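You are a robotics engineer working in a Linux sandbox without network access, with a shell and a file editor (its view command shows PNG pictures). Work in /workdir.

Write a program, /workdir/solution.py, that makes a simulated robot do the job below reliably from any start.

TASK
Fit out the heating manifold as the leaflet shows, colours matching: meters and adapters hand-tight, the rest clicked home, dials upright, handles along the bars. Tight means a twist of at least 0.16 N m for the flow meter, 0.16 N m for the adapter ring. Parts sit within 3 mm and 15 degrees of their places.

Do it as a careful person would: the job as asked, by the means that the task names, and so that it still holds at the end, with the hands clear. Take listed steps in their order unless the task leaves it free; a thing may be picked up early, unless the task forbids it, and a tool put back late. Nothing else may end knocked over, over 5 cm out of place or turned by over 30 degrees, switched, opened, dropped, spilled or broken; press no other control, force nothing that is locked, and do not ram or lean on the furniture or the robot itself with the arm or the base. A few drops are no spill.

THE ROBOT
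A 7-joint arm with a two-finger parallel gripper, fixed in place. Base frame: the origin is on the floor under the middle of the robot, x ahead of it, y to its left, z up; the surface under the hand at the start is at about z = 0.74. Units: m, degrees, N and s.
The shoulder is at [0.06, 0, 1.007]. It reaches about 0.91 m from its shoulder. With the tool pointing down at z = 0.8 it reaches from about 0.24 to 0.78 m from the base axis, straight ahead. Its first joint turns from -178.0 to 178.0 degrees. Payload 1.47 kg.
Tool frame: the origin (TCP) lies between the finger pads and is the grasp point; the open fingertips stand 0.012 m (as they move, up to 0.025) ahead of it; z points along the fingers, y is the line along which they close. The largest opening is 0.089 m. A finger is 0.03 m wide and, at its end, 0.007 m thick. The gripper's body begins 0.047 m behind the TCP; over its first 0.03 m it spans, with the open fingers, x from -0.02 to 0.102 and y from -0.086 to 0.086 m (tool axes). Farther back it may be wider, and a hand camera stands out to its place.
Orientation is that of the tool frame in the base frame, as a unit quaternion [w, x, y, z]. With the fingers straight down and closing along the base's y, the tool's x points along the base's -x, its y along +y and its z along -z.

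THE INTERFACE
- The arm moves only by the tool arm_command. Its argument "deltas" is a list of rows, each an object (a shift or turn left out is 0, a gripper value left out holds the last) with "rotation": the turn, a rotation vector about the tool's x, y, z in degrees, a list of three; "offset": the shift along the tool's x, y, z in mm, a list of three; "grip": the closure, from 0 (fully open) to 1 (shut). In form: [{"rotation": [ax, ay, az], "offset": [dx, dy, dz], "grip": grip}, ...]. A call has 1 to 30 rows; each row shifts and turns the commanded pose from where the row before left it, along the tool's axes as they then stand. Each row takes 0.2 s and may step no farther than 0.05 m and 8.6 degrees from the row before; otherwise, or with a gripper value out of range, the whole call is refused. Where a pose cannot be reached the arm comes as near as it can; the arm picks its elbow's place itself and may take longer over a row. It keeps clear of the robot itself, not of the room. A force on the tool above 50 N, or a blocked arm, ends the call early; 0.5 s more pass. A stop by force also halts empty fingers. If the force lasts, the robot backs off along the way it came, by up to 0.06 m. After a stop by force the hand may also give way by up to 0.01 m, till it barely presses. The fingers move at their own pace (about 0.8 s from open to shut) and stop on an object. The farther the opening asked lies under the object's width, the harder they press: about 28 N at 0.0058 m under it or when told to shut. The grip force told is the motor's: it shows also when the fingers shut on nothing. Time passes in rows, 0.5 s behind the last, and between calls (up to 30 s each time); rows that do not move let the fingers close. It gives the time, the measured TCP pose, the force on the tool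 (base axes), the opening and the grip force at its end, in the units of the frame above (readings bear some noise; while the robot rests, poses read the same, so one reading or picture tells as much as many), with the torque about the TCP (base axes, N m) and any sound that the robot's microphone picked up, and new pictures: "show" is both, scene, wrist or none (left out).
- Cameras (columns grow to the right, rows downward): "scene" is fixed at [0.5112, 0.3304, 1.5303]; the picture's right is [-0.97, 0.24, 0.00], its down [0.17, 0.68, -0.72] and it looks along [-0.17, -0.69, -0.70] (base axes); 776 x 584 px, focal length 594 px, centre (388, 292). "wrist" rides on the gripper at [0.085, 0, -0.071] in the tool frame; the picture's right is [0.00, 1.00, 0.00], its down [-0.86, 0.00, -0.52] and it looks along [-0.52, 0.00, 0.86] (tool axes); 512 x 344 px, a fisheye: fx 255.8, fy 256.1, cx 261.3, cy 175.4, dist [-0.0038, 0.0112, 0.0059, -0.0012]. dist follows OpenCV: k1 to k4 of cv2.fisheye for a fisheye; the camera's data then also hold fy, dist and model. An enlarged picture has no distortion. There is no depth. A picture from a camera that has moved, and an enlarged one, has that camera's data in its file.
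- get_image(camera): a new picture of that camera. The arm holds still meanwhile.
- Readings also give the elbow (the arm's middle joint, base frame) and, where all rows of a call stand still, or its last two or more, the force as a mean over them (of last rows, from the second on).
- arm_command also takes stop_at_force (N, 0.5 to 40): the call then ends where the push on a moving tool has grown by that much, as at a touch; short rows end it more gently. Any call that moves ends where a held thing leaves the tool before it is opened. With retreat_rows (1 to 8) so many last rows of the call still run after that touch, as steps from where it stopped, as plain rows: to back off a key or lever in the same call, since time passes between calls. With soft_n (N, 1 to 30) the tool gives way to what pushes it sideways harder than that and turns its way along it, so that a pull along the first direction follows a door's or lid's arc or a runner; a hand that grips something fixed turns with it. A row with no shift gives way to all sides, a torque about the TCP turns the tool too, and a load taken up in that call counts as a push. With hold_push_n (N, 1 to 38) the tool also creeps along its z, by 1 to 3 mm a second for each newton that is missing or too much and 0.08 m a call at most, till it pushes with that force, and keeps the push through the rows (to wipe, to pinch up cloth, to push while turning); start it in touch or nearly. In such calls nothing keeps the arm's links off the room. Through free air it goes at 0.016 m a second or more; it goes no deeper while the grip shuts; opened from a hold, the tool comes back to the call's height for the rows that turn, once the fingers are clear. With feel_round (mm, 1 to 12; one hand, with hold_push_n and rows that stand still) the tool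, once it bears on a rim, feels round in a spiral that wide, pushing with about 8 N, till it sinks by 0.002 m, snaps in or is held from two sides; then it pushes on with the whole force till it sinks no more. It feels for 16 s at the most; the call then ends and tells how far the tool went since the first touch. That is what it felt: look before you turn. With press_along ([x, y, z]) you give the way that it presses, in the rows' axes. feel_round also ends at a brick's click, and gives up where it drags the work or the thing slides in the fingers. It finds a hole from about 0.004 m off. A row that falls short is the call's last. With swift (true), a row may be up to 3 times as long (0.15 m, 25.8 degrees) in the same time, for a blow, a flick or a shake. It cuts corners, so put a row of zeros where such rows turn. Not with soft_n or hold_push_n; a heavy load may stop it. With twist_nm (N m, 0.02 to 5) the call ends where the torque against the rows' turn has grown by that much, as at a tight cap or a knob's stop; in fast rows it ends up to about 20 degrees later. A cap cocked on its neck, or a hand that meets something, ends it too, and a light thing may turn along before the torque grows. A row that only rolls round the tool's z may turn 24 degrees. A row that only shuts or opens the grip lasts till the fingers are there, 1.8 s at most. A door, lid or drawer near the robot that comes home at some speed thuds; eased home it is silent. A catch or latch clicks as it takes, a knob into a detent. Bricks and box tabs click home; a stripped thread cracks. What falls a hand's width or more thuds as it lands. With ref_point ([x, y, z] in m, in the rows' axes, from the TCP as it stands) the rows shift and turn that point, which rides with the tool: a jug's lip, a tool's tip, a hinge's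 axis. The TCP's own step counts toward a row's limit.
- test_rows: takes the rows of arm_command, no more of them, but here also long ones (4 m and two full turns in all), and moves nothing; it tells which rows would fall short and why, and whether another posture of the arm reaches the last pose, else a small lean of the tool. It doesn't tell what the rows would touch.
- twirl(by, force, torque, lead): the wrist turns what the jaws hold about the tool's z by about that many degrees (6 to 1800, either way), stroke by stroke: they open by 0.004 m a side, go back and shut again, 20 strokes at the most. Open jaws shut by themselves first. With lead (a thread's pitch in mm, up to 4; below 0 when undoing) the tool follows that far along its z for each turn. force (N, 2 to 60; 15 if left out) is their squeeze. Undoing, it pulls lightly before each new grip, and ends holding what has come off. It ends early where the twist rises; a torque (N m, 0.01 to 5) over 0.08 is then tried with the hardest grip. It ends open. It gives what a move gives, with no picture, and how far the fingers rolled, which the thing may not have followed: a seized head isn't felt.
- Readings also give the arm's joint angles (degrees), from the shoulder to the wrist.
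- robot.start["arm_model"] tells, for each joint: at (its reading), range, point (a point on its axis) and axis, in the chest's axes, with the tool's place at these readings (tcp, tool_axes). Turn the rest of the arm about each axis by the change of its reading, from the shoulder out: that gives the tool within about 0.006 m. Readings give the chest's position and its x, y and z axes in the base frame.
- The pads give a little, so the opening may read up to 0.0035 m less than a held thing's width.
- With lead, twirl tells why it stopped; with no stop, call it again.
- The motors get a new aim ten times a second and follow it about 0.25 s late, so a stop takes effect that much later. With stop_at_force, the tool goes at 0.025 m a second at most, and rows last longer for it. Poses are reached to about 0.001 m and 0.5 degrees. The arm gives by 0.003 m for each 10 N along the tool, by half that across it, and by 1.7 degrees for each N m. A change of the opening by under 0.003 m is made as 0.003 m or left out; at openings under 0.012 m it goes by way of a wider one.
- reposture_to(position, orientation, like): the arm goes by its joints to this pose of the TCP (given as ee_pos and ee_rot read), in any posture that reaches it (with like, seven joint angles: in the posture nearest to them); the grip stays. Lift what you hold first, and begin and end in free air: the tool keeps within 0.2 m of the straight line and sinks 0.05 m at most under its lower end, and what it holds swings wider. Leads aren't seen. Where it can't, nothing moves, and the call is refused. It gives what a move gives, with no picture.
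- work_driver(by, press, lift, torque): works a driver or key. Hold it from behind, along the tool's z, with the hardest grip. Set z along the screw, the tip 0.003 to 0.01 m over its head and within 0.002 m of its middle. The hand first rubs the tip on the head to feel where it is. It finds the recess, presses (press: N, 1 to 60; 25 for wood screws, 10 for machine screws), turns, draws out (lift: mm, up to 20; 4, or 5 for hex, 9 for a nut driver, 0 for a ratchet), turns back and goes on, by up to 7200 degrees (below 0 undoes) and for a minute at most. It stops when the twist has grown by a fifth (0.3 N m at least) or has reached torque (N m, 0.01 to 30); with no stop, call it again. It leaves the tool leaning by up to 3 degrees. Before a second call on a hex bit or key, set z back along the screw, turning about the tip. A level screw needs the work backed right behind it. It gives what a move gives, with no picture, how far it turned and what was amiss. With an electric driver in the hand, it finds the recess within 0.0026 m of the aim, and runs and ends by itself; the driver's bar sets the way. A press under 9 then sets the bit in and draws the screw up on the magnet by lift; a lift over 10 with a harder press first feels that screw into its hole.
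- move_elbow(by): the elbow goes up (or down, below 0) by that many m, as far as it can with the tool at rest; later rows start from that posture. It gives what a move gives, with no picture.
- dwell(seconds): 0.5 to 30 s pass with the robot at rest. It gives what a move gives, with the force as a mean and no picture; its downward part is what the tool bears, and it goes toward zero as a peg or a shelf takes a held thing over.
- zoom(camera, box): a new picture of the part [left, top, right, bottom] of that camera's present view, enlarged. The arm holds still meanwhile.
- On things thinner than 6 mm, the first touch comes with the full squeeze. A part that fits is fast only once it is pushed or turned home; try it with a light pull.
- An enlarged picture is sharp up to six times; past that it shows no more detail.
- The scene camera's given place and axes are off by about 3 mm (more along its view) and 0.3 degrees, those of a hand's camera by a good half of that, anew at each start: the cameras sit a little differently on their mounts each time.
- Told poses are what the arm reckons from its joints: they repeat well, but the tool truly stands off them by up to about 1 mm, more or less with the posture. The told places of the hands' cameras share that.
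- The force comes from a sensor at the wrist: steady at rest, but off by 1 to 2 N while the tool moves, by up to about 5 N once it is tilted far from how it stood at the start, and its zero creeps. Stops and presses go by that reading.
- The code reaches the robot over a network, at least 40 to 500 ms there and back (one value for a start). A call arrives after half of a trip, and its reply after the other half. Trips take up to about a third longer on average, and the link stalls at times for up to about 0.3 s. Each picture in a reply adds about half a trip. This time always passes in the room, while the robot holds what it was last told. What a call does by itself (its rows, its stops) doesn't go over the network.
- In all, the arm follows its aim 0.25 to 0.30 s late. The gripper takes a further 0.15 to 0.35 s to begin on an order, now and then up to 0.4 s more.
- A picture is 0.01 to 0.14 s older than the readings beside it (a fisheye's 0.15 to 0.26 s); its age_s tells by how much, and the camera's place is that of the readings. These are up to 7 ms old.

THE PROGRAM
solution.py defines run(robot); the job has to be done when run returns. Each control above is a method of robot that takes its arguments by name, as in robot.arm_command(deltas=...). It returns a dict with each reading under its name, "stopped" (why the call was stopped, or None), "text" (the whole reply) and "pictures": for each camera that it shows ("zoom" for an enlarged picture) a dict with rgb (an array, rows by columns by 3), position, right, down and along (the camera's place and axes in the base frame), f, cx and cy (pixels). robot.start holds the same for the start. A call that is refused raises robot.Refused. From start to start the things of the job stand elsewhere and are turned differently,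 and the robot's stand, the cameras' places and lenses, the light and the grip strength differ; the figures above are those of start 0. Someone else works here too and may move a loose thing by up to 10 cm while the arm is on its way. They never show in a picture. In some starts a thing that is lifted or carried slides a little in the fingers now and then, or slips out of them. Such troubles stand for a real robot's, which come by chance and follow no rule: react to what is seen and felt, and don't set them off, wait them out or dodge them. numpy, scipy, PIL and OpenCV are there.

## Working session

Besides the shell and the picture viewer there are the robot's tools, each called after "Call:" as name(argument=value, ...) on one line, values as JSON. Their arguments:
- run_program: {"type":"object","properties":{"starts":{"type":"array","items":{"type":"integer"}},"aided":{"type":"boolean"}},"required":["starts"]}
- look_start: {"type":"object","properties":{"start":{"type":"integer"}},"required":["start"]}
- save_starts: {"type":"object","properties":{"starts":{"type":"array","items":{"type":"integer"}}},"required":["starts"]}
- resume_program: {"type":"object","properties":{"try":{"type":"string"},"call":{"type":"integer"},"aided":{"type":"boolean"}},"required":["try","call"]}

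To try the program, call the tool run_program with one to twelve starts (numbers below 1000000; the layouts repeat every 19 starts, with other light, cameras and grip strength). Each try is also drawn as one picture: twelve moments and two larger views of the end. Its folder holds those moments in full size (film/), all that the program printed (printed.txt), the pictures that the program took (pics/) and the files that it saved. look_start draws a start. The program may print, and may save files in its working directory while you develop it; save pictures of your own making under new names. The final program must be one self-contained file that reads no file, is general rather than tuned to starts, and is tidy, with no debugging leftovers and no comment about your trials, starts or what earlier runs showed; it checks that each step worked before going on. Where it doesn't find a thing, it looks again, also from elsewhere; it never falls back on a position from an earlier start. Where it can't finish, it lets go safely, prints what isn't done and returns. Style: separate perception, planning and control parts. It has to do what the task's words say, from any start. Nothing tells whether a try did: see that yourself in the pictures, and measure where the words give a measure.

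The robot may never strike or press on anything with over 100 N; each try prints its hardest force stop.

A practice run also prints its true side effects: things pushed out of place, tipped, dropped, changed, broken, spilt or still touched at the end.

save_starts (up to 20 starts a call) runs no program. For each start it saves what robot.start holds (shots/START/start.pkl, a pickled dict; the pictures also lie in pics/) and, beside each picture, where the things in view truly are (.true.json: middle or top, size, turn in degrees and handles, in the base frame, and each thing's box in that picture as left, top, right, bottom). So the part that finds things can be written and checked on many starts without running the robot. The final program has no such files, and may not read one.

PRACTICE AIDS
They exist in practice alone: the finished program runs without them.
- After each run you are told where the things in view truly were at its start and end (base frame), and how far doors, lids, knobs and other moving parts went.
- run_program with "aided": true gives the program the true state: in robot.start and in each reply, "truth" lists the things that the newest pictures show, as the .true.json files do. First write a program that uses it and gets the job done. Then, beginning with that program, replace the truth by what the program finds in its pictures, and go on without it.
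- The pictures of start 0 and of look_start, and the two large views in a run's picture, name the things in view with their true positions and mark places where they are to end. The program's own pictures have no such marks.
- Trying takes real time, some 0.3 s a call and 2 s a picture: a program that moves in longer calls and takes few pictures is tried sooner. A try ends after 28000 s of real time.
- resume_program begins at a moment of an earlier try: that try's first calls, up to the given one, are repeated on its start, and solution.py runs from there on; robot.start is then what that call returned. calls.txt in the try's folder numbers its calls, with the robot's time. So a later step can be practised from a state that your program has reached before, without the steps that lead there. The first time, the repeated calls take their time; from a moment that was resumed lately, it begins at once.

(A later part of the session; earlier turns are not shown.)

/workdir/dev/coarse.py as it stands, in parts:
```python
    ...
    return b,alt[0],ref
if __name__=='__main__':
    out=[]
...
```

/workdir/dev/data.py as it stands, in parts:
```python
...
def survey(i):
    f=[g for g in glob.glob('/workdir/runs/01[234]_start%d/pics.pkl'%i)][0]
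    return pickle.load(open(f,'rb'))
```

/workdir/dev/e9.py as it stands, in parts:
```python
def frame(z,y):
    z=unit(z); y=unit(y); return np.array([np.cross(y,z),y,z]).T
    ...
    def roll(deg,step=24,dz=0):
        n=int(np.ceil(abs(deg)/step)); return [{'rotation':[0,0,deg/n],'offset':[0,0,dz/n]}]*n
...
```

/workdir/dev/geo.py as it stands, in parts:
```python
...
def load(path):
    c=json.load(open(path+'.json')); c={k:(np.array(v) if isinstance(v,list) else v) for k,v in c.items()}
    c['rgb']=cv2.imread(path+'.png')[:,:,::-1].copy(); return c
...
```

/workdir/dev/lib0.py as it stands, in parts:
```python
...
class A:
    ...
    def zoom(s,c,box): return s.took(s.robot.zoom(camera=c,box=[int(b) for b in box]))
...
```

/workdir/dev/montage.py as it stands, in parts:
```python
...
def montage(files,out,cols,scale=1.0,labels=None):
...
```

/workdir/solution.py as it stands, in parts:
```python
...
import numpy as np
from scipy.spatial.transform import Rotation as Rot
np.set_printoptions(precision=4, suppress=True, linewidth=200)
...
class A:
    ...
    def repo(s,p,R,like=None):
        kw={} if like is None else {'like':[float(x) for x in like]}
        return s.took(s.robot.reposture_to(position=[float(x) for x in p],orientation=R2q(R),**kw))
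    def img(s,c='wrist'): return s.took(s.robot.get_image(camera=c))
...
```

View /workdir/view/m.png

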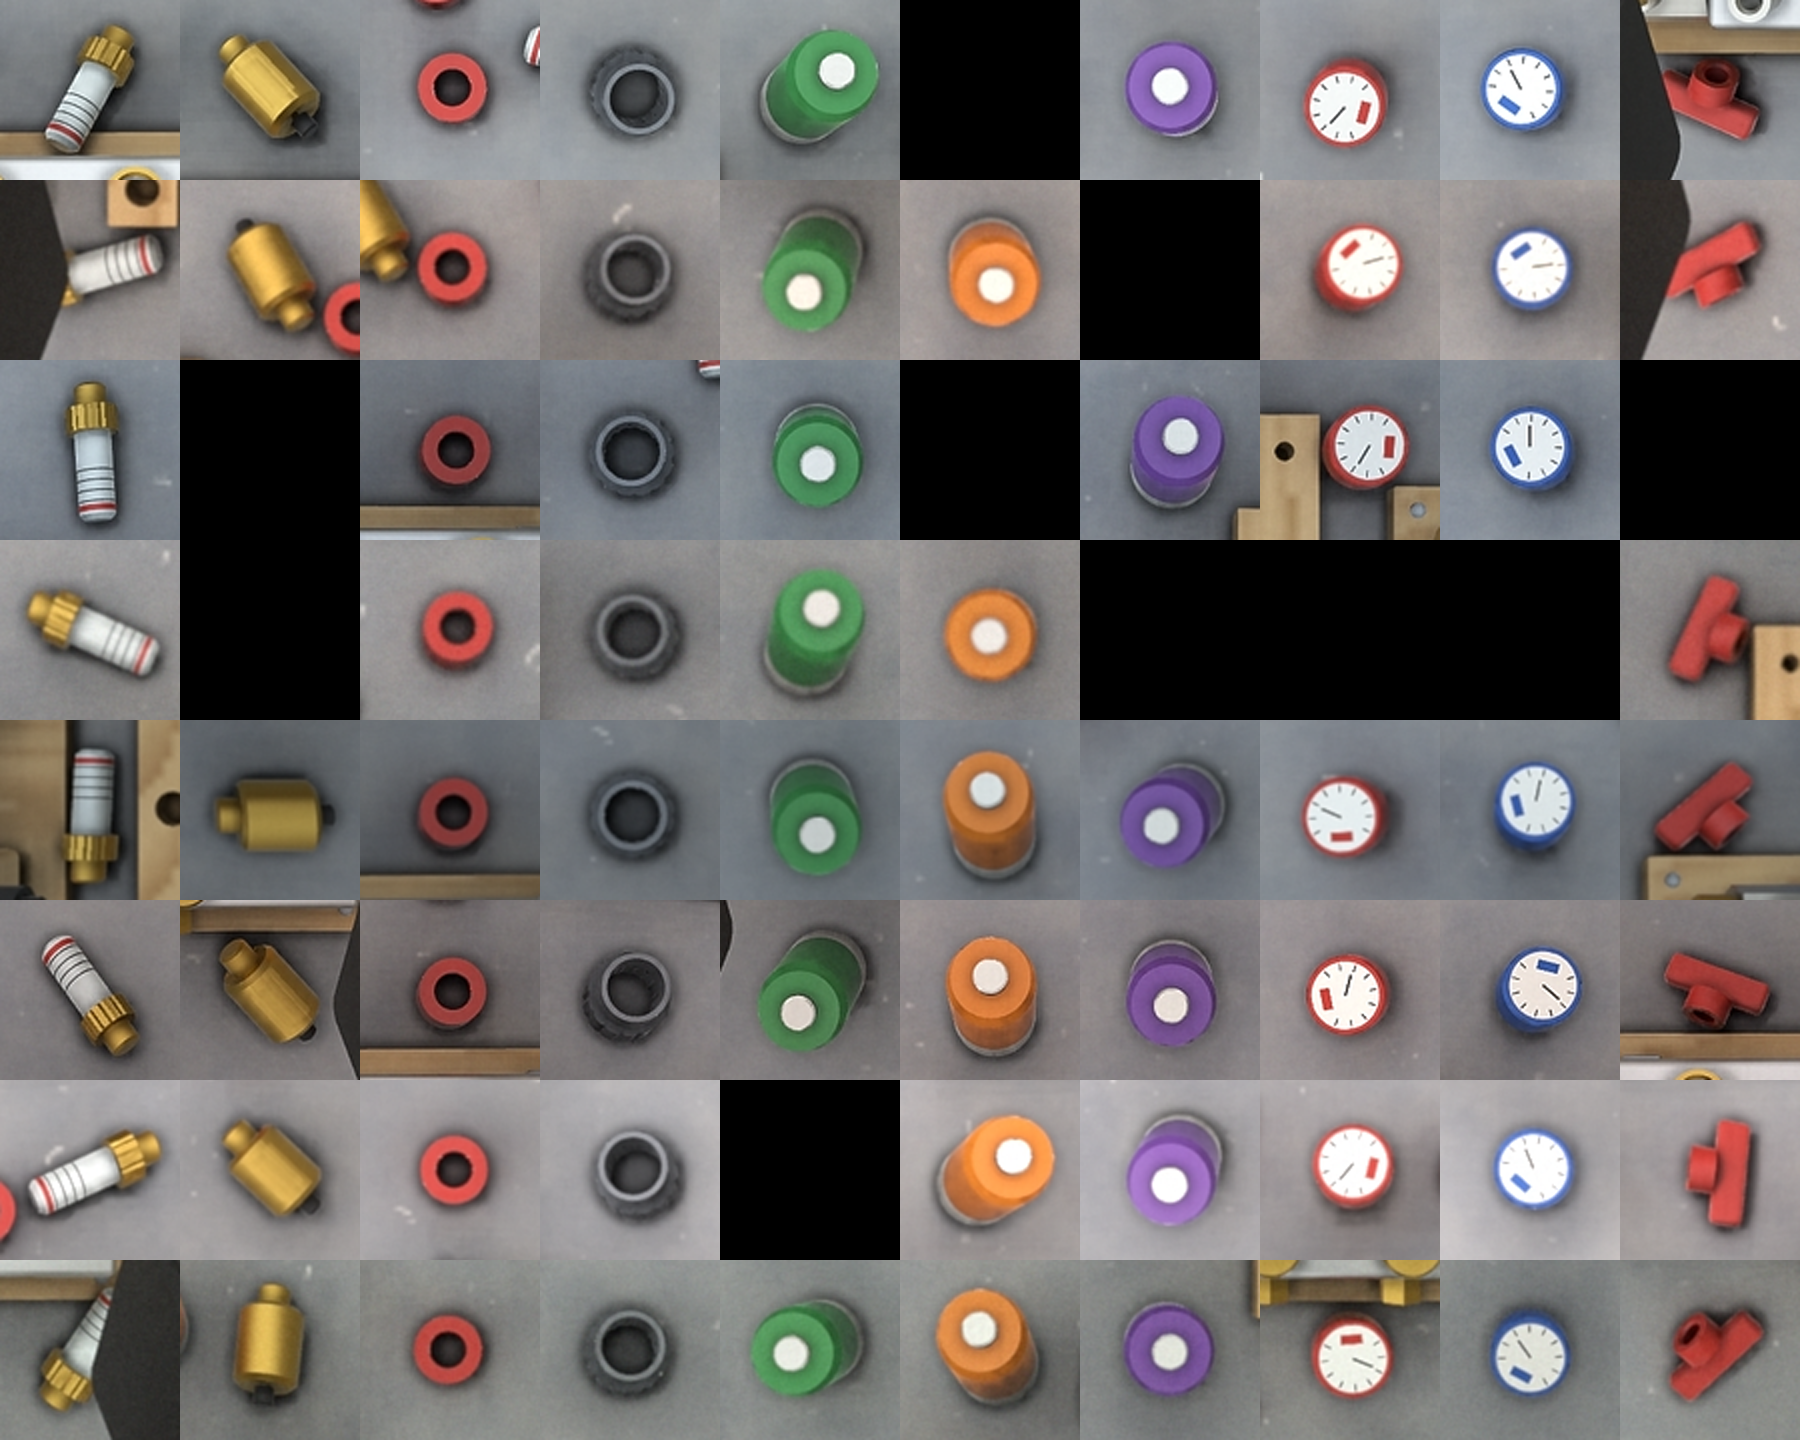

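```bash
cd /workdir; cat > src/a_geometry.py <<'E'
"""Fits out a heating manifold as its leaflet shows.

The file runs from geometry and the models of the things, through perception,
planning and control, to the job itself. Lengths are in millimetres, angles in
degrees, and a pose is a 4 x 4 matrix in the robot's base frame.
"""
import itertools
from dataclasses import dataclass, field
from functools import cached_property

import cv2
import numpy as np
from numpy.linalg import inv, norm
from scipy.spatial.transform import Rotation


class Setback(Exception):
    """A step did not work; it may be tried again."""


# =============================================================================
# Geometry
# =============================================================================

UP = np.array([0.0, 0.0, 1.0])


def unit(vector):
    return vector / (norm(vector, axis=-1, keepdims=True) + 1e-12)


def ramp(value, low, high):
    """Goes from 0 at `low` to 1 at `high`."""
    return np.clip((value - low) / (high - low), 0, 1)


def wrap(angle):
    return (angle + 180) % 360 - 180


def bearing(vector):
    return np.degrees(np.arctan2(vector[..., 1], vector[..., 0]))


def motion(steps):
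    """Poses from rows of a shift (x, y, z) and a rotation vector."""
    steps = np.asarray(steps, float)
    poses = np.zeros(steps.shape[:-1] + (4, 4))
    turns = Rotation.from_rotvec(steps.reshape(-1, 6)[:, 3:], degrees=True)
    poses[..., :3, :3] = turns.as_matrix().reshape(steps.shape[:-1] + (3, 3))
    poses[..., :3, 3] = steps[..., :3]
    poses[..., 3, 3] = 1
    return poses


def steps_of(poses):
    """The inverse of `motion`."""
    turns = Rotation.from_matrix(poses[..., :3, :3].reshape(-1, 3, 3)).as_rotvec(degrees=True)
    return np.concatenate([poses[..., :3, 3], turns.reshape(poses.shape[:-2] + (3,))], -1)


def shift(x=0.0, y=0.0, z=0.0):
    return motion(np.stack(np.broadcast_arrays(x, y, z, 0, 0, 0), -1))


def turn(x=0.0, y=0.0, z=0.0):
    return motion(np.stack(np.broadcast_arrays(0, 0, 0, x, y, z), -1))


def moved_to(pose, origin):
    """The same orientation at another place."""
    pose = pose + np.zeros(np.shape(origin)[:-1] + (4, 4))
    pose[..., :3, 3] = origin
    return pose


def mapped(pose, points):
    """Points given in the frame `pose`, in that frame's parent."""
    points = np.asarray(points, float)
    if points.ndim == 1:
        return pose[..., :3, :3] @ points + pose[..., :3, 3]
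    return points @ pose[..., :3, :3].swapaxes(-1, -2) + pose[..., None, :3, 3]


def nudged(pose, steps, pivot):
    """The pose after small motions that are given in the frame `pivot`."""
    return pivot @ motion(steps) @ (inv(pivot) @ pose)


def lean_of(pose):
    """The angle between a pose's z axis and the vertical."""
    return np.degrees(np.arccos(np.clip(pose[..., 2, 2], -1, 1)))


def grid(*axes):
    return np.stack(np.meshgrid(*axes, indexing="ij"), -1).reshape(-1, len(axes))


@dataclass
class Block:
    """A box, or with `round` set a cylinder along its z axis."""
    pose: np.ndarray
    half: np.ndarray
    round: bool = False
    colour: str = ""

    @classmethod
    def spanning(cls, xs, ys, zs, **more):
        ends = np.array([xs, ys, zs], float)
        return cls(shift(*ends.mean(1)), np.abs(ends[:, 1] - ends[:, 0]) / 2, **more)

    @classmethod
    def post(cls, x, y, radius, zs):
        return cls.spanning((x - radius, x + radius), (y - radius, y + radius), zs, round=True)

    def at(self, pose):
        return Block(pose @ self.pose, self.half, self.round, self.colour)

    def grown(self, margin):
        return Block(self.pose, self.half + margin, self.round, self.colour)

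    def distance(self, points):
        """Signed distance from the surface."""
        x, y, z = np.abs(np.moveaxis((points - self.pose[:3, 3]) @ self.pose[:3, :3], -1, 0))
        if self.round:
            beyond = np.stack([np.hypot(x, y) - self.half[0], z - self.half[2]])
        else:
            beyond = np.stack([x - self.half[0], y - self.half[1], z - self.half[2]])
        return np.sqrt((np.maximum(beyond, 0) ** 2).sum(0)) + np.minimum(beyond.max(0), 0)

    def hides(self, points, eye):
        """Whether the box lies between the eye and each point."""
        back = inv(self.pose)
        start = mapped(back, eye)
        way = mapped(back, points) - start + 1e-9
        near, far = (-self.half - start) / way, (self.half - start) / way
        enters, leaves = np.minimum(near, far).max(-1), np.maximum(near, far).min(-1)
        return (enters < leaves) & (leaves > 0) & (enters < 1 - 0.3 / norm(way, axis=-1))

    def surface(self, spacing):
        """Points on the surface, edges and corners included."""
        points = grid(*[np.linspace(-h, h, int(np.ceil(2 * h / spacing)) + 1) for h in self.half])
        points = points[(np.abs(points) > self.half - 1e-6).any(1)]
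        if self.round:
            across = points[:, :2]
            across *= (np.abs(across).max(1) / (norm(across, axis=1) + 1e-9))[:, None]
        return mapped(self.pose, points)


class Lathe:
    """A body of revolution about a vertical axis.

    The outline runs through (radius, height, colour of the next stretch), outward
    along the bottom, up the outside and inward along the top.
    """
    CELL = 0.2

    def __init__(self, outline, x=0.0, y=0.0):
        self.corners = np.array([corner[:2] for corner in outline], float)
        self.colours = [corner[2] if len(corner) > 2 else "" for corner in outline]
        self.origin = np.array([x, y, 0.0])

    @cached_property
    def section(self):
        size = (self.corners.max(0) / self.CELL).astype(int) + 3
        filled = np.zeros(size[::-1], np.uint8)
        return cv2.fillPoly(filled, [np.round(self.corners / self.CELL).astype(np.int32)], 1) > 0

    def stretches(self):
        return zip(self.corners, np.roll(self.corners, -1, 0), self.colours)

    def ring(self, radius, height, spacing):
        """Points round the axis and the outward directions there."""
        angles = np.linspace(0, 2 * np.pi, max(4, int(2 * np.pi * radius / spacing)), endpoint=False) + height
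        outward = np.stack([np.cos(angles), np.sin(angles), 0 * angles], -1)
        return self.origin + radius * outward + height * UP, outward

    def hides(self, points, eye):
        along = np.array([0.9, 1.5, 2.5, 4, 6, 8, 11, 14, 18, 22, 27, 33, 40])[:, None, None]
        probes = points + along * unit(eye - points) - self.origin
        column = np.round(np.hypot(probes[..., 0], probes[..., 1]) / self.CELL + 1).astype(int)
        row = np.round(probes[..., 2] / self.CELL).astype(int)
        rows, columns = self.section.shape
        return (self.section[np.clip(row, 0, rows - 1), np.minimum(column, columns - 1)] & (row >= 0)).any(0)


class Shape:
    """What a camera sees of a thing: coloured surfaces and edges."""
    SPACING = 2.0

    def __init__(self, lathes, blocks=(), marks=()):
        self.lathes, self.blocks, self.marks = list(lathes), list(blocks), list(marks)

    @cached_property
    def skin(self):
        """Points of the coloured surfaces in a fixed random order, with normals, areas and colours."""
        patches = []
        for lathe in self.lathes:
            for start, end, colour in lathe.stretches():
                length = norm(end - start)
                rings = int(np.ceil(length / self.SPACING)) if colour else 0
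                for share in (np.arange(rings) + 0.5) / max(rings, 1):
                    radius, height = start + share * (end - start)
                    points, outward = lathe.ring(radius, height, self.SPACING)
                    normals = ((end - start)[1] * outward - (end - start)[0] * UP) / length
                    patches.append((points, normals, 2 * np.pi * radius * length / rings, colour))
        for block in self.blocks:
            counts = np.ceil(2 * block.half / self.SPACING).astype(int)
            for axis, side in itertools.product(range(3), (-1, 1)) if block.colour else ():
                axes = [(np.arange(n) + 0.5) / n * 2 - 1 for n in counts]
                axes[axis] = [side]
                points = mapped(block.pose, grid(*axes) * block.half)
                normals = np.tile(side * block.pose[:3, axis], (len(points), 1))
                patches.append((points, normals, 4 * block.half.prod() / block.half[axis], block.colour))
        columns = [np.concatenate(column) for column in zip(*[
            (points, normals, np.full(len(points), area / len(points)), np.full(len(points), COLOURS.index(colour)))
            for points, normals, area, colour in patches])]
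        order = np.random.default_rng(0).permutation(len(columns[0]))
        return [column[order] for column in columns]

    @cached_property
    def creases(self):
        """Points on the sharp edges and the edges' directions there."""
        lines = []
        for lathe in self.lathes:
            for radius, height in lathe.corners[lathe.corners[:, 0] > 0]:
                points, outward = lathe.ring(radius, height, self.SPACING)
                lines.append((points, np.cross(UP, outward)))
        for block in (block for block in self.blocks if block.colour):
            for axis in range(3):
                axes = [[-h, h] for h in block.half]
                axes[axis] = np.arange(1 - block.half[axis], block.half[axis] - 0.5, self.SPACING)
                points = mapped(block.pose, grid(*axes))
                lines.append((points, np.tile(block.pose[:3, axis], (len(points), 1))))
        return lines

    def edges(self, eye):
        """The creases and outlines that show from `eye`, as points and directions."""
        lines = list(self.creases)
        for lathe in self.lathes:
            toward = (eye - lathe.origin) * [1, 1, 0]
            for (radius, low), (upper, high), _ in lathe.stretches():
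                if radius == upper and high - low > 2.5 and norm(toward) > 1.5 * radius:
                    swing = np.degrees(np.arccos(radius / norm(toward)))
                    heights = np.arange(low + 1, high - 0.5, self.SPACING / 2)[:, None] * UP
                    for side in (-swing, swing):
                        foot = lathe.origin + mapped(turn(z=side), radius * unit(toward))
                        lines.append((foot + heights, np.tile(UP, (len(heights), 1))))
        points, directions = (np.concatenate(column) for column in zip(*lines))
        shown = ~np.any([piece.hides(points, eye) for piece in self.lathes + self.blocks], axis=0)
        return points[shown], directions[shown]


E
cat > src/b_models.py <<'E'
# =============================================================================
# Models of the things
# =============================================================================

TABLE = 740.0
COLOURS = ["red", "orange", "brass", "green", "blue", "purple", "white", "dark", "rim"]
PORTS = (-62.0, 0.0, 62.0)
VENT_PORT, WELLS, STEMS = 124.0, -112.0, -166.0
FLOW, RETURN = 45.0, -45.0
BAR_TOP = {FLOW: 84.0, RETURN: 52.0}


def manifold_shape():
    port = [(8.3, 84), (12, 84, "brass"), (12, 95.3, "brass"), (9.8, 95.3, "brass"), (8.3, 93.8)]
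    valve = [(0, 52), (13.9, 52, "brass"), (13.9, 62, "brass"), (12.6, 63.3, "brass"), (0, 63.3)]
    lathes = [Lathe(port, x, FLOW) for x in PORTS + (VENT_PORT,)] + [Lathe(valve, x, RETURN) for x in PORTS]
    for y, top in BAR_TOP.items():
        lathes.append(Lathe([(4.35, top), (8.45, top), (8.45, top + 17.4), (5.4, top + 17.4), (4.35, top + 16.4)], WELLS, y))
    return Shape(lathes, [Block.spanning((-139, 148), (y - 17, y + 17), (top - 32, top - 0.5)) for y, top in BAR_TOP.items()])


MANIFOLD = manifold_shape()


E
cat > src/c_perception.py <<'E'
# =============================================================================
# Perception
# =============================================================================

class View:
    """A picture, the camera that took it, and what is known to block its sight."""

    def __init__(self, picture, mount=np.eye(4), grey=None, screens=()):
        self.rgb = np.asarray(picture["rgb"], np.float32)
        self.told = np.eye(4)
        axes = np.array([picture["right"], picture["down"], picture["along"]], float).T
        self.told[:3, :3] = Rotation.from_matrix(axes).as_matrix()
        self.told[:3, 3] = 1000 * np.asarray(picture["position"])
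        self.pose = self.told @ mount
        self.focal = np.array([picture["f"], picture.get("fy") or picture["f"]])
        self.centre = np.array([picture["cx"], picture["cy"]]) - 0.5
        self.fisheye = picture.get("dist")
        self.screens = list(screens)
        self.grey = np.median(self.rgb[::4, ::4].reshape(-1, 3), 0) if grey is None else grey

    @property
    def eye(self):
        return self.pose[:3, 3]

    def bent(self, angle):
        return angle * np.polyval([*self.fisheye[::-1], 1], angle ** 2)

    def pixels(self, local):
        """Where points given in the camera's frame show."""
        if self.fisheye is None:
            return self.centre + self.focal * local[..., :2] / np.maximum(local[..., 2:], 1e-3)
        off = norm(local[..., :2], axis=-1, keepdims=True) + 1e-9
        return self.centre + self.focal * local[..., :2] / off * self.bent(np.arctan2(off, local[..., 2:]))

    def project(self, points):
        return self.pixels(mapped(inv(self.pose), points))

    def on_level(self, pixels, height):
        """The points at that height which the pixels look at."""
        flat = (pixels - self.centre) / self.focal
        ahead = np.ones_like(flat[..., :1])
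        if self.fisheye is not None:
            angles = np.linspace(0, 1.5, 200)
            angle = np.interp(norm(flat, axis=-1, keepdims=True), self.bent(angles), angles)
            flat, ahead = unit(flat) * np.sin(angle), np.cos(angle)
        rays = np.concatenate([flat, ahead], -1) @ self.pose[:3, :3].T
        return self.eye + rays * (height - self.eye[2]) / np.minimum(rays[..., 2:], -0.02)

    def contains(self, pixels, margin=2):
        return ((pixels > margin) & (pixels < np.array(self.rgb.shape[1::-1]) - 1 - margin)).all(-1)

    @staticmethod
    def sample(image, pixels):
        """Interpolates an image at a two-dimensional array of pixels."""
        return cv2.remap(image, pixels.astype(np.float32), None, cv2.INTER_LINEAR, borderValue=0)

    @cached_property
    def balanced(self):
        """The picture with the table's grey at 1."""
        return cv2.GaussianBlur((self.rgb + 2) / (self.grey + 2).astype(np.float32), (0, 0), 0.6)

    @cached_property
    def colours(self):
        """For each of COLOURS, how much each pixel looks like it, from 0 to 1."""
        hue, saturation, value = cv2.split(cv2.cvtColor(self.balanced, cv2.COLOR_RGB2HSV))
        lit = ramp(value, 0.15, 0.25)

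        def tint(middle, width, least):
            return ramp(np.abs(wrap(hue - middle)), width + 5, width) * ramp(saturation, least - 0.1, least + 0.1) * lit

        pixel = (self.eye[2] - TABLE) / self.focal[0]
        small = cv2.resize(np.clip(100 * value, 60, 135).astype(np.uint8), None, fx=pixel / 5, fy=pixel / 5, interpolation=cv2.INTER_AREA)
        ground = cv2.resize(cv2.medianBlur(small, 21), value.shape[::-1]).astype(np.float32) / 100
        plain = ramp(saturation, 0.35, 0.22)
        ridge = value / cv2.GaussianBlur(value, (0, 0), 2.5 / pixel)
        return np.stack([tint(0, 10, 0.42), tint(25, 7, 0.55), tint(45, 8, 0.48), tint(132, 25, 0.35),
                         tint(220, 15, 0.42), tint(272, 18, 0.35), plain * ramp(value / ground, 1.0, 1.2),
                         ramp(saturation, 0.5, 0.35) * ramp(value / ground, 0.85, 0.65), plain * ramp(ridge, 0.95, 1.15)]).astype(np.float32)


def colour_match(view, evidence, shape, poses, most=400):
    """For each pose, the seen area (mm2) of the shape that the evidence speaks for less that
    which it speaks against, and the whole area that faces the camera."""
    points, normals, areas, colours = (column[:most] for column in shape.skin)
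    areas = areas * max(1, len(shape.skin[0]) / most)
    local = inv(view.pose) @ poses
    seen = mapped(local, points)
    facing = areas * np.maximum(0, -(normals @ local[:, :3, :3].swapaxes(1, 2) * unit(seen)).sum(-1))
    pixels = view.pixels(seen)
    votes = np.zeros(facing.shape)
    for colour in np.unique(colours):
        votes[:, colours == colour] = view.sample(evidence[colour], pixels[:, colours == colour])
    return (votes * facing).sum(1), facing.sum(1)


def climb(score, pose, pivot, strides, rounds=4):
    """Moves a pose uphill on `score` in ever smaller strides."""
    strides = np.array(strides, float)
    moves = grid(*[(0, -1, 1) if stride else (0,) for stride in strides])
    place = np.zeros(6)
    for _ in range(rounds):
        for _ in range(8):
            best = np.argmax(score(nudged(pose, place + moves * strides, pivot)))
            place += moves[best] * strides
            if best == 0:
                break
        strides /= 2
    return nudged(pose, place, pivot)


def nearest_edges(view, pixels, normals, gate):
    """For each pixel, the way along its normal to a strong, near edge, and that edge's strength."""
    steps = np.arange(-2 * gate - 1.5, 2 * gate + 1.6, 0.5)
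    profile = view.sample(view.balanced, pixels[:, None] + steps[:, None] * normals[:, None])
    level = (profile[:, 2:] + profile[:, :-2]).mean(-1) / 2 + 0.4
    slope = norm(profile[:, 2:] - profile[:, :-2], axis=-1) / level
    before, here, after = slope[:, :-2], slope[:, 1:-1], slope[:, 2:]
    places = steps[2:-2] + 0.25 * (before - after) / np.minimum(before - 2 * here + after, -1e-6)
    peaks = np.where((here >= before) & (here > after), here, 0)
    best = (np.sqrt(peaks) * np.exp(-0.5 * (steps[2:-2] / gate) ** 2)).argmax(1)[:, None]
    return np.take_along_axis(places, best, 1)[:, 0], np.take_along_axis(peaks, best, 1)[:, 0]


def fit_edges(views, shape, relative, spread, gates=(1.2, 0.8, 0.6, 0.4, 0.4), start=None):
    """Finds the unknowns for which the shape's edges lie on those in the views.

    relative(unknowns, view) is the shape's pose in that camera's frame, and `spread` says how far
    from zero each unknown is expected. Returns them and the share of the edges that were found.
    """
    spread = np.maximum(np.asarray(spread, float), 1e-4)
    unknowns = np.zeros(len(spread)) if start is None else np.array(start, float)
    found = 0.0
    for gate in gates:
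        rows, misses, weights = [], [], []
        for view in views:
            local = relative(unknowns, view)
            points, directions = shape.edges(inv(local)[:3, 3])
            shown = view.contains(view.pixels(mapped(local, points)), 4)
            for screen in view.screens:
                shown &= ~screen.hides(mapped(view.pose @ local, points), view.eye)
            points, directions = points[shown], directions[shown]
            if len(points) < 10:
                continue
            pixels = view.pixels(mapped(local, points))
            normals = unit(view.pixels(mapped(local, points + 0.05 * directions)) - pixels)[:, ::-1] * [1, -1]
            scale = view.focal[0] / np.median(norm(mapped(local, points), axis=1))
            miss, strength = nearest_edges(view, pixels, normals, max(1.0, gate * scale))
            slopes = [((view.pixels(mapped(relative(unknowns + 0.01 * axis, view), points)) - pixels) * normals).sum(1) / 0.01
                      for axis in np.eye(len(spread))]
            noise = max(0.5, 0.15 * scale)
            rows.append(np.array(slopes).T / noise)
            misses.append(miss / noise)
            weights.append(ramp(strength, 0.02, 0.12))
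        if not rows:
            break
        rows, misses, weights = np.concatenate(rows), np.concatenate(misses), np.concatenate(weights)
        step = np.zeros(len(spread))
        for _ in range(4):
            trust = 0.1 * weights / (1 + ((misses - rows @ step) * 0.4 / gate) ** 2)
            step = np.linalg.solve(rows.T * trust @ rows + np.diag(spread ** -2), rows.T * trust @ misses - unknowns / spread ** 2)
        unknowns += step
        found = np.mean((weights > 0.2) & (np.abs(misses - rows @ step) < 2))
    return unknowns, found


def spot_manifold(view):
    """The manifold's rough pose from any view of the bench, and how well it fits, up to about 1."""
    cell = 4.0
    xs, ys = np.arange(-300, 1100, cell), np.arange(-1000, 1000, cell)

    def plan_view(image, height):
        return view.sample(image, view.project(grid(xs, ys, [TABLE + height])).reshape(len(xs), len(ys), 2))

    def stencil(inside, outside):
        return (inside / inside.sum() - outside / outside.sum()).astype(np.float32)

    hue, saturation, _ = cv2.split(cv2.cvtColor(view.balanced, cv2.COLOR_RGB2HSV))
    wood = plan_view((ramp(saturation, 0.1, 0.35) * (np.abs(hue - 38) < 18)).astype(np.float32), 12)
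    brass = (ramp(saturation, 0.55, 0.68) * (np.abs(hue - 43) < 14)).astype(np.float32)
    bosses = [(plan_view(brass, BAR_TOP[FLOW] + 8), PORTS + (VENT_PORT,), FLOW),
              (plan_view(brass, BAR_TOP[RETURN] + 9), PORTS, RETURN)]
    span = np.arange(-64, 65) * cell
    best = (-1.0, None)
    for heading in range(0, 360, 3):
        x, y, _ = mapped(turn(z=-heading), grid(span, span, [0])).T.reshape(3, len(span), len(span))
        off = np.maximum(np.abs(x + 17) - 183, np.abs(y) - 83)
        score = cv2.filter2D(wood, -1, stencil(off < 0, (off > 5) & (off < 30)), borderType=cv2.BORDER_CONSTANT)
        for image, places, bar in bosses:
            off = np.min([np.hypot(x - place, y - bar) for place in places], 0)
            score += 0.4 * cv2.filter2D(image, -1, stencil(off < 12, (off > 18) & (off < 28)), borderType=cv2.BORDER_CONSTANT)
        i, j = np.unravel_index(score.argmax(), score.shape)
        if score[i, j] > best[0]:
            best = (score[i, j], shift(xs[i], ys[j], TABLE) @ turn(z=heading))
    return best[1], best[0]


def calibrate(views, rough):
    """Fits the manifold's pose and the hand camera's true seat on its mount to close views.

    Returns both and the share of the manifold's edges that were found."""
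    spread = np.array([20, 20, 0.6, 0, 0, 5, 4, 4, 5, 0.25, 0.25, 0.25]) + 1e-4

    def relative(unknowns, view):
        return inv(view.told @ motion(unknowns[6:])) @ rough @ motion(unknowns[:6])

    bosses = np.array([lathe.origin + lathe.corners[:, 1].max() * UP for lathe in MANIFOLD.lathes])
    sightings = []
    for view in views:
        hue, saturation, _ = cv2.split(cv2.cvtColor(view.balanced, cv2.COLOR_RGB2HSV))
        evidence = {COLOURS.index("brass"): 2 * (ramp(saturation, 0.4, 0.6) * ramp(np.abs(hue - 46), 12, 7)).astype(np.float32) - 1}

        def score(poses):
            return colour_match(view, evidence, MANIFOLD, poses, 900)[0]

        tries = rough @ motion(grid(np.arange(-18, 19, 3), np.arange(-18, 19, 3), [-5, 5], [0], [0], [-2, 0, 2]))
        seen = tries[score(tries).argmax()]
        seen = climb(score, seen, seen, [2, 2, 4, 0, 0, 1], 3)
        pixels = view.project(mapped(seen, bosses))
        sightings.append((view, pixels, view.contains(pixels)))

    def misses(unknowns):
        return np.concatenate([(view.pixels(mapped(relative(unknowns, view), bosses)) - pixels)[shown].ravel()
                               for view, pixels, shown in sightings] + [unknowns / spread])

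    start = least_squares(misses, np.zeros(12), x_scale=spread, loss="soft_l1").x
    unknowns, found = fit_edges(views, MANIFOLD, relative, spread, (1.0, 0.8, 0.6, 0.5, 0.4, 0.4), start)
    return rough @ motion(unknowns[:6]), motion(unknowns[6:]), found


E
sed -i 's/^from scipy.spatial.transform import Rotation/from scipy.optimize import least_squares\nfrom scipy.spatial.transform import Rotation/' src/a_geometry.py
cat > dev/build.py <<'E'
import glob,sys
def source(): return ''.join(open(f).read() for f in sorted(glob.glob('/workdir/src/*.py'))).rstrip()+'\n'
open('/workdir/dev/sol.py','w').write(source())
if __name__=='__main__':
    open('/workdir/solution.py','w').write(source()+''.join('\n\n'+open(f).read() for f in sys.argv[1:]))
E
cat > dev/t_cal.py <<'E'
import sys,time; sys.path.insert(0,'/workdir/dev')
import build
from sol import *; from data import *; from montage import montage
np.set_printoptions(precision=2,suppress=True,linewidth=200)
def overlay(v,shape,pose,k=1.5,im=None):
    if im is None: im=cv2.resize(v.rgb.astype(np.uint8)[:,:,::-1],None,fx=k,fy=k,interpolation=cv2.INTER_CUBIC)
    p,_=shape.edges(mapped(inv(pose),v.eye))
    for u in (v.project(mapped(pose,p))+0.5)*k-0.5:
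        if 0<u[0]<im.shape[1]-1 and 0<u[1]<im.shape[0]-1: im[int(round(u[1])),int(round(u[0]))]=(255,0,255)
    return im
if __name__=='__main__':
    cal={}
    for i in range(19):
        S=survey(i); P=S['pics']; t=time.time()
        rough,sc=spot_manifold(View(P[0])); t1=time.time()-t
        grey=np.median([View(P[k]).grey for k in (3,7)],0)
        V=[View(p,grey=grey) for p in P[11:16]]
        M,mount,found=calibrate(V,rough); t2=time.time()-t-t1
        M2,m2,f2=calibrate([V[k] for k in (0,2,4)],rough); M3,m3,f3=calibrate([V[k] for k in (1,3)],rough)
        print(i,round(sc,2),steps_of(inv(rough)@M)[[0,1,2,5]],steps_of(mount),round(found,2),'|',steps_of(inv(M2)@M3)[[0,1,2,5]],steps_of(inv(m2)@m3)[:3],round(t1,1),round(t2,1))
        cal[i]=(M,mount,grey)
        if i==1: montage([overlay(View(p,mount),MANIFOLD,M,1.3) for p in P[11:16]],'view/m.png',3)
    pickle.dump(cal,open('dev/cal.pkl','wb'))
E
python3 dev/t_cal.py
```

```text
0 0.91 [-0.9   7.56 -0.58 -0.53] [ 0.95 -0.33  7.14 -0.01 -0.29  0.5 ] 0.87 | [-0.21  0.37  0.42  0.5 ] [-0.32  0.48 -0.26] 2.2 1.0
1 0.9 [-2.75 -3.22 -0.29 -0.2 ] [-1.31 -0.19 -1.08  0.01  0.    0.21] 0.85 | [-0.2   0.12  0.08  0.07] [ 0.38  0.22 -0.02] 2.2 1.0
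2 1.0 [ 5.03  4.46  0.54 -0.05] [ 1.04 -1.25  2.6  -0.06  0.26 -0.14] 0.86 | [ 0.02 -0.19 -0.6  -0.25] [0.71 0.25 0.51] 2.0 1.0
3 0.83 [ 3.87 10.95 -0.26  0.25] [-0.59 -0.45  3.92  0.09 -0.04 -0.36] 0.86 | [ 0.03 -0.03 -0.18 -0.48] [0.61 0.19 0.21] 2.1 1.0
4 1.06 [-2.07 -2.35  1.26  0.18] [-0.1  -0.28 -1.77  0.17  0.06 -0.33] 0.79 | [-0.18  0.19 -1.1  -0.27] [ 0.6  -0.9   1.13] 2.1 1.0
5 0.91 [-1.76  0.55 -0.03 -0.03] [-0.88 -1.43  3.19 -0.01 -0.03 -0.04] 0.84 | [0.1  0.09 0.15 0.07] [ 0.07  0.14 -0.  ] 2.2 1.0
6 1.12 [-2.88  0.87 -0.31 -0.09] [ 2.02 -0.37  0.45  0.11  0.02  0.4 ] 0.86 | [0.26 0.03 0.83 0.43] [ 0.07  0.48 -0.78] 2.2 1.0
7 0.76 [-5.15  4.41  0.81  0.34] [ 0.15  2.88  1.06  0.14 -0.13 -0.55] 0.81 | [ 0.61  0.08 -0.7  -0.41] [ 0.65 -0.15  0.67] 2.2 1.1
8 1.02 [-2.24  1.44  0.26 -0.29] [-1.21  1.48  0.3  -0.22 -0.03  0.19] 0.87 | [ 0.1  -0.16 -0.15  0.17] [0.39 0.43 0.16] 2.4 1.0
9 1.06 [5.83 8.57 0.49 0.08] [-1.12 -0.19 -0.13  0.15  0.11  0.04] 0.86 | [-0.08 -0.15 -0.48 -0.  ] [0.22 0.02 0.5 ] 2.4 1.1
10 1.03 [5.67 0.55 0.11 0.04] [ 0.16 -0.69 -1.76  0.03 -0.05 -0.13] 0.78 | [-0.5   0.06 -0.17 -0.13] [-0.23  0.26  0.18] 2.4 1.1
11 0.86 [ 9.94  5.51  0.17 -0.13] [-0.75 -0.41 -0.94 -0.09  0.04  0.25] 0.85 | [ 0.18 -0.03 -0.07  0.26] [0.28 0.84 0.07] 2.4 1.1
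12 0.71 [-1.18  8.99 -0.12 -0.77] [ 1.47  0.4  -0.99  0.09 -0.22  0.55] 0.78 | [ 0.07 -0.19 -0.26  0.37] [ 0.91  0.66 -0.12] 2.3 1.0
13 0.78 [ 7.43 -2.75 -0.23 -0.36] [ 1.25 -1.27 -2.35  0.12 -0.35  0.2 ] 0.84 | [0.18 0.   0.41 0.36] [ 0.06  0.06 -0.47] 2.2 1.1
14 0.72 [-1.84  9.52  0.54  0.22] [-0.75 -0.52  0.81 -0.12  0.21 -0.09] 0.87 | [-0.05 -0.11 -0.62 -0.3 ] [ 0.42 -0.4   0.55] 2.4 1.1
15 0.92 [-3.66 -3.38 -0.02  0.19] [ 1.22  0.3  -2.24 -0.04 -0.26 -0.22] 0.85 | [ 0.2  -0.08  0.29  0.08] [ 0.09  0.09 -0.07] 2.4 1.1
16 0.95 [ 2.53  8.7   1.01 -0.44] [ 0.92  0.14 -4.46 -0.08 -0.1   0.36] 0.79 | [-0.27  0.32 -1.85  0.29] [ 0.15 -0.79  1.61] 2.4 1.1
17 1.03 [ 6.89  0.95 -0.75 -0.07] [ 0.47  0.04  1.92 -0.15  0.19  0.04] 0.83 | [-0.1  -0.34  0.7  -0.23] [ 0.3   0.94 -0.24] 2.3 1.1
18 0.81 [-0.25  1.81  0.98  0.58] [-1.07 -0.06  0.7   0.05  0.12 -0.19] 0.86 | [ 0.01 -0.16 -0.85 -0.22] [ 0.48 -0.63  0.76] 2.5 1.0
```

View /workdir/view/m.png

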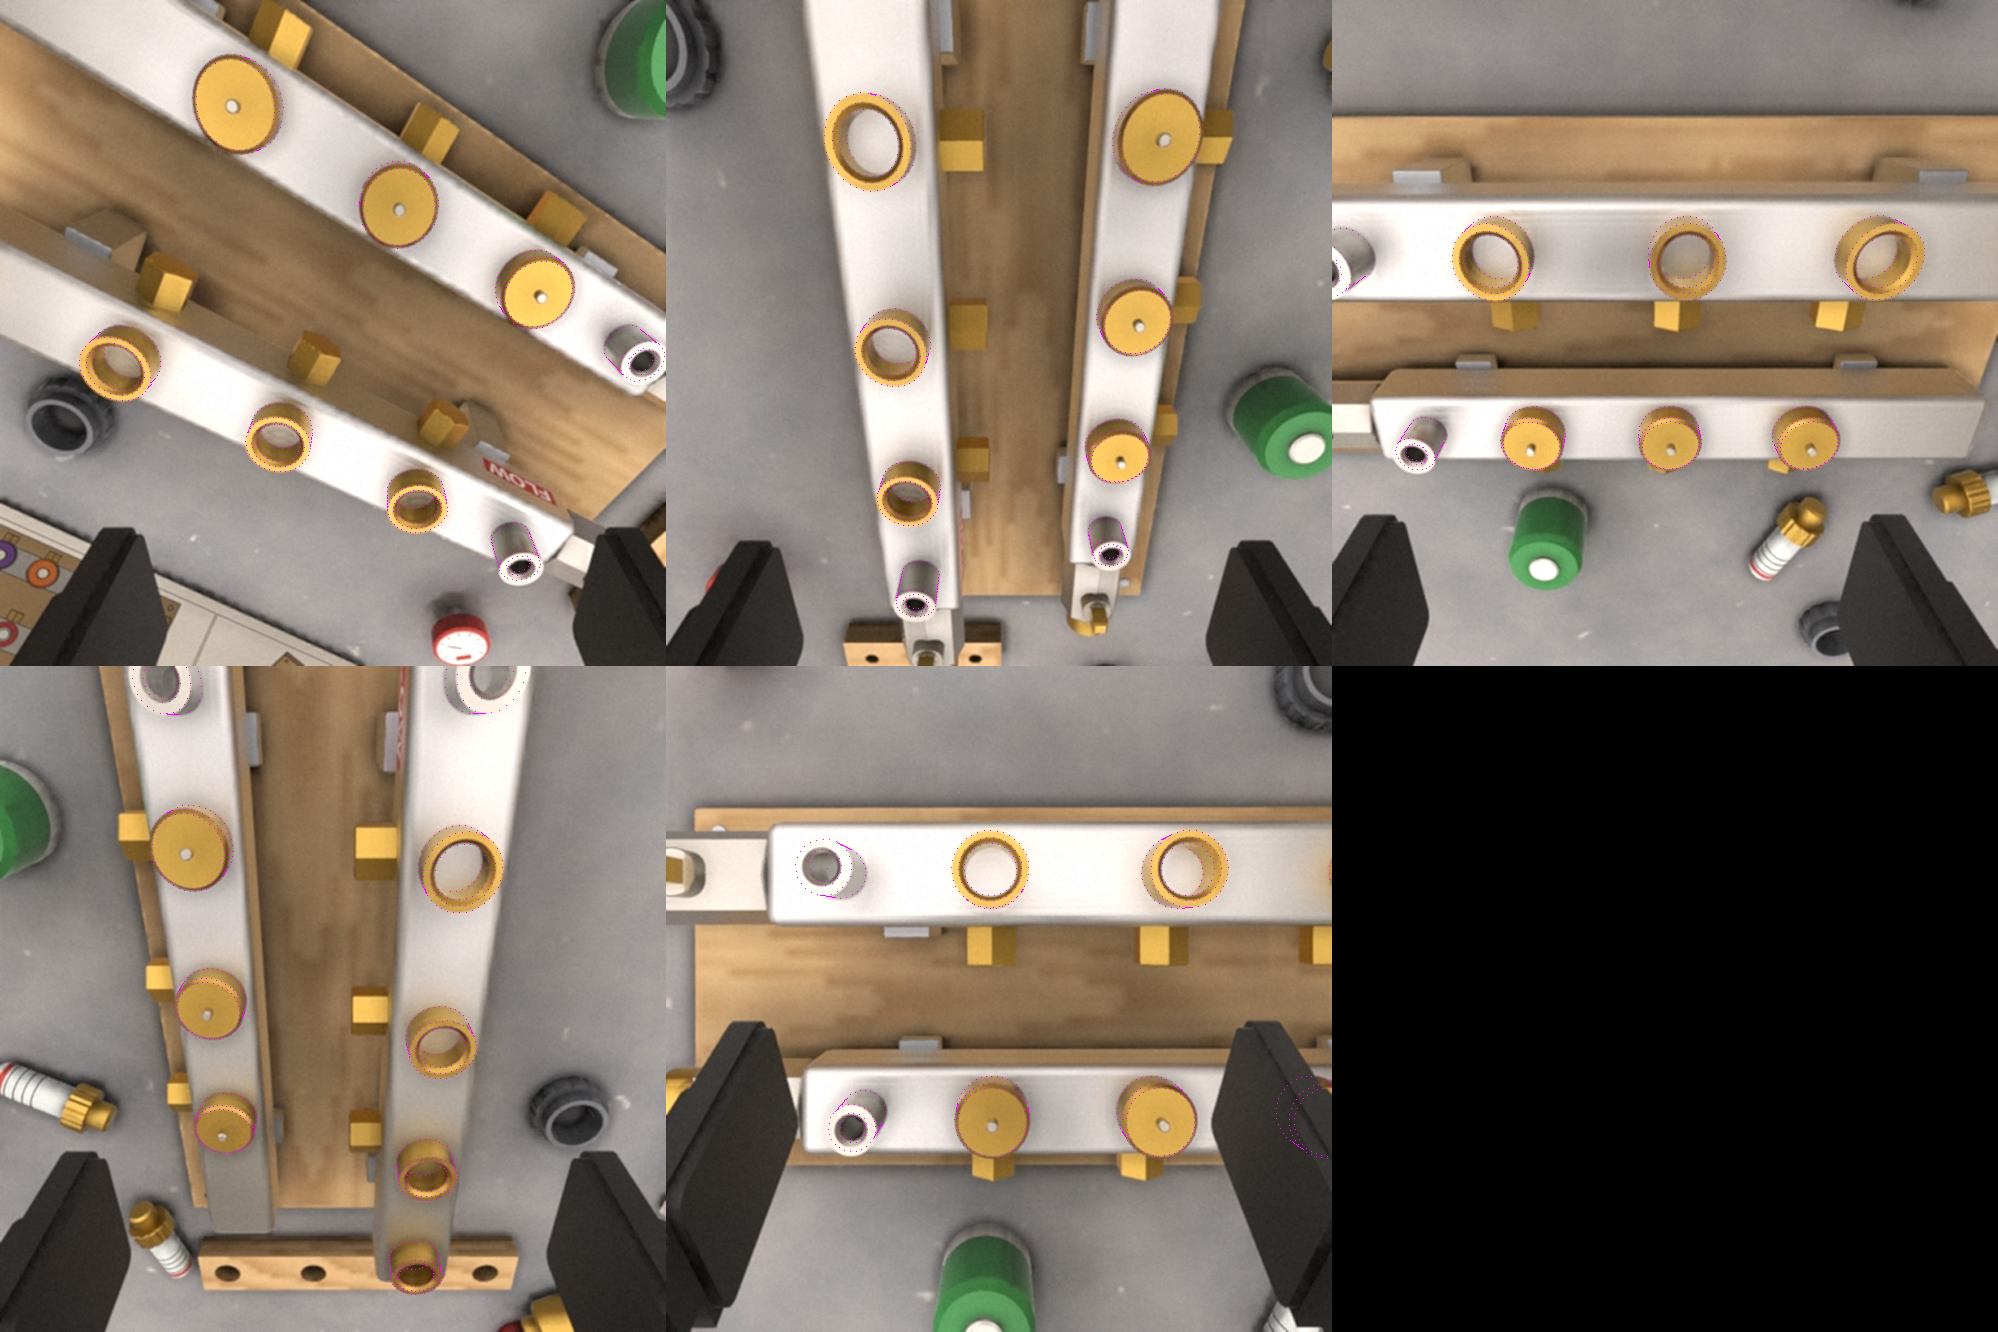

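```bash
cd /workdir; cat > dev/meas.py <<'E'
import sys; sys.path.insert(0,'/workdir/dev')
from t_cal import *
cal=pickle.load(open('/workdir/dev/cal.pkl','rb'))
def orth(v,F,ur,vr,res):
    u=np.arange(ur[0],ur[1],res); w=np.arange(vr[1],vr[0],-res)
    P=mapped(F,grid(w,u,[0])[:,[1,0,2]]); px=v.project(P).reshape(len(w),len(u),2)
    im=v.sample(v.rgb,px); im[~v.contains(px)]=np.nan; return im
def ruled(im,ur,vr,res,g):
    im=np.nan_to_num(im).clip(0,255).astype(np.uint8)[:,:,::-1].copy(); ov=im.copy()
    for x in range(int(np.ceil(ur[0]/g))*g,int(ur[1]),g):
        k=int(round((x-ur[0])/res)); cv2.line(ov,(k,0),(k,9999),(255,255,0),1)
        if x%(2*g)==0:
            for o in (im,ov): cv2.putText(o,str(x),(k+2,12),0,0.42,(0,0,0),1)
    for y in range(int(np.ceil(vr[0]/g))*g,int(vr[1]),g):
        k=int(round((vr[1]-y)/res)); cv2.line(ov,(0,k),(9999,k),(255,255,0),1)
        if y%(2*g)==0:
            for o in (im,ov): cv2.putText(o,str(y),(2,k-2),0,0.42,(0,0,0),1)
    return cv2.addWeighted(im,0.72,ov,0.28,0)
E
cat > /tmp/a.py <<'E'
import sys; sys.path.insert(0,'/workdir/dev')
from meas import *
import warnings; warnings.simplefilter('ignore')
S={i:survey(i)['pics'] for i in range(19)}
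def loc(i,k):
    M,m,g=cal[i]; v=View(S[i][k],m,g)
    return v,M
def med(k,z,ur,vr,res,g):
    L=[]
    for i in range(19):
        v,M=loc(i,k); L.append(orth(v,M@shift(z=z),ur,vr,res)*150/v.grey)
    return ruled(np.nanmedian(L,0),ur,vr,res,g)
out=[med(3,14,(-290,-130),(-100,140),0.3,10),med(7,14,(110,270),(-100,140),0.3,10),med(5,14,(110,270),(-100,140),0.3,10),med(14,14,(110,270),(-100,140),0.3,10)]
montage(out,'view/m.png',4)
import geo
out=[]
M=shift(398.07,-440.94,740)@turn(z=-134.92)
for f in sorted(glob.glob('runs/005_start0/pics/*zoom.png')):
    c=geo.load(f[:-4]); v=View(c,motion([0.4,0.06,7.0,0.03,-0.06,-0.03]))
    for P in ([-166,45,95],[-166,-45,63]):
        if v.contains(v.project(mapped(M,P)),30): print(f[-12:-9],P,mapped(inv(M),v.eye).round(),round(v.focal[0]))
E
python3 /tmp/a.py
```

```text
007 [-166, 45, 95] [  0.  27. 331.] 579
007 [-166, -45, 63] [  0.  27. 331.] 579
008 [-166, -45, 63] [  0.  27. 331.] 640
016 [-166, 45, 95] [131.  -1. 297.] 752
016 [-166, -45, 63] [131.  -1. 297.] 752
017 [-166, -45, 63] [131.  -1. 297.] 776
025 [-166, 45, 95] [-130.    1.  296.] 675
026 [-166, -45, 63] [-130.    1.  296.] 686
034 [-166, 45, 95] [  1. 167. 270.] 566
034 [-166, -45, 63] [  1. 167. 270.] 566
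035 [-166, 45, 95] [  1. 167. 270.] 679
035 [-166, -45, 63] [  1. 167. 270.] 679
```

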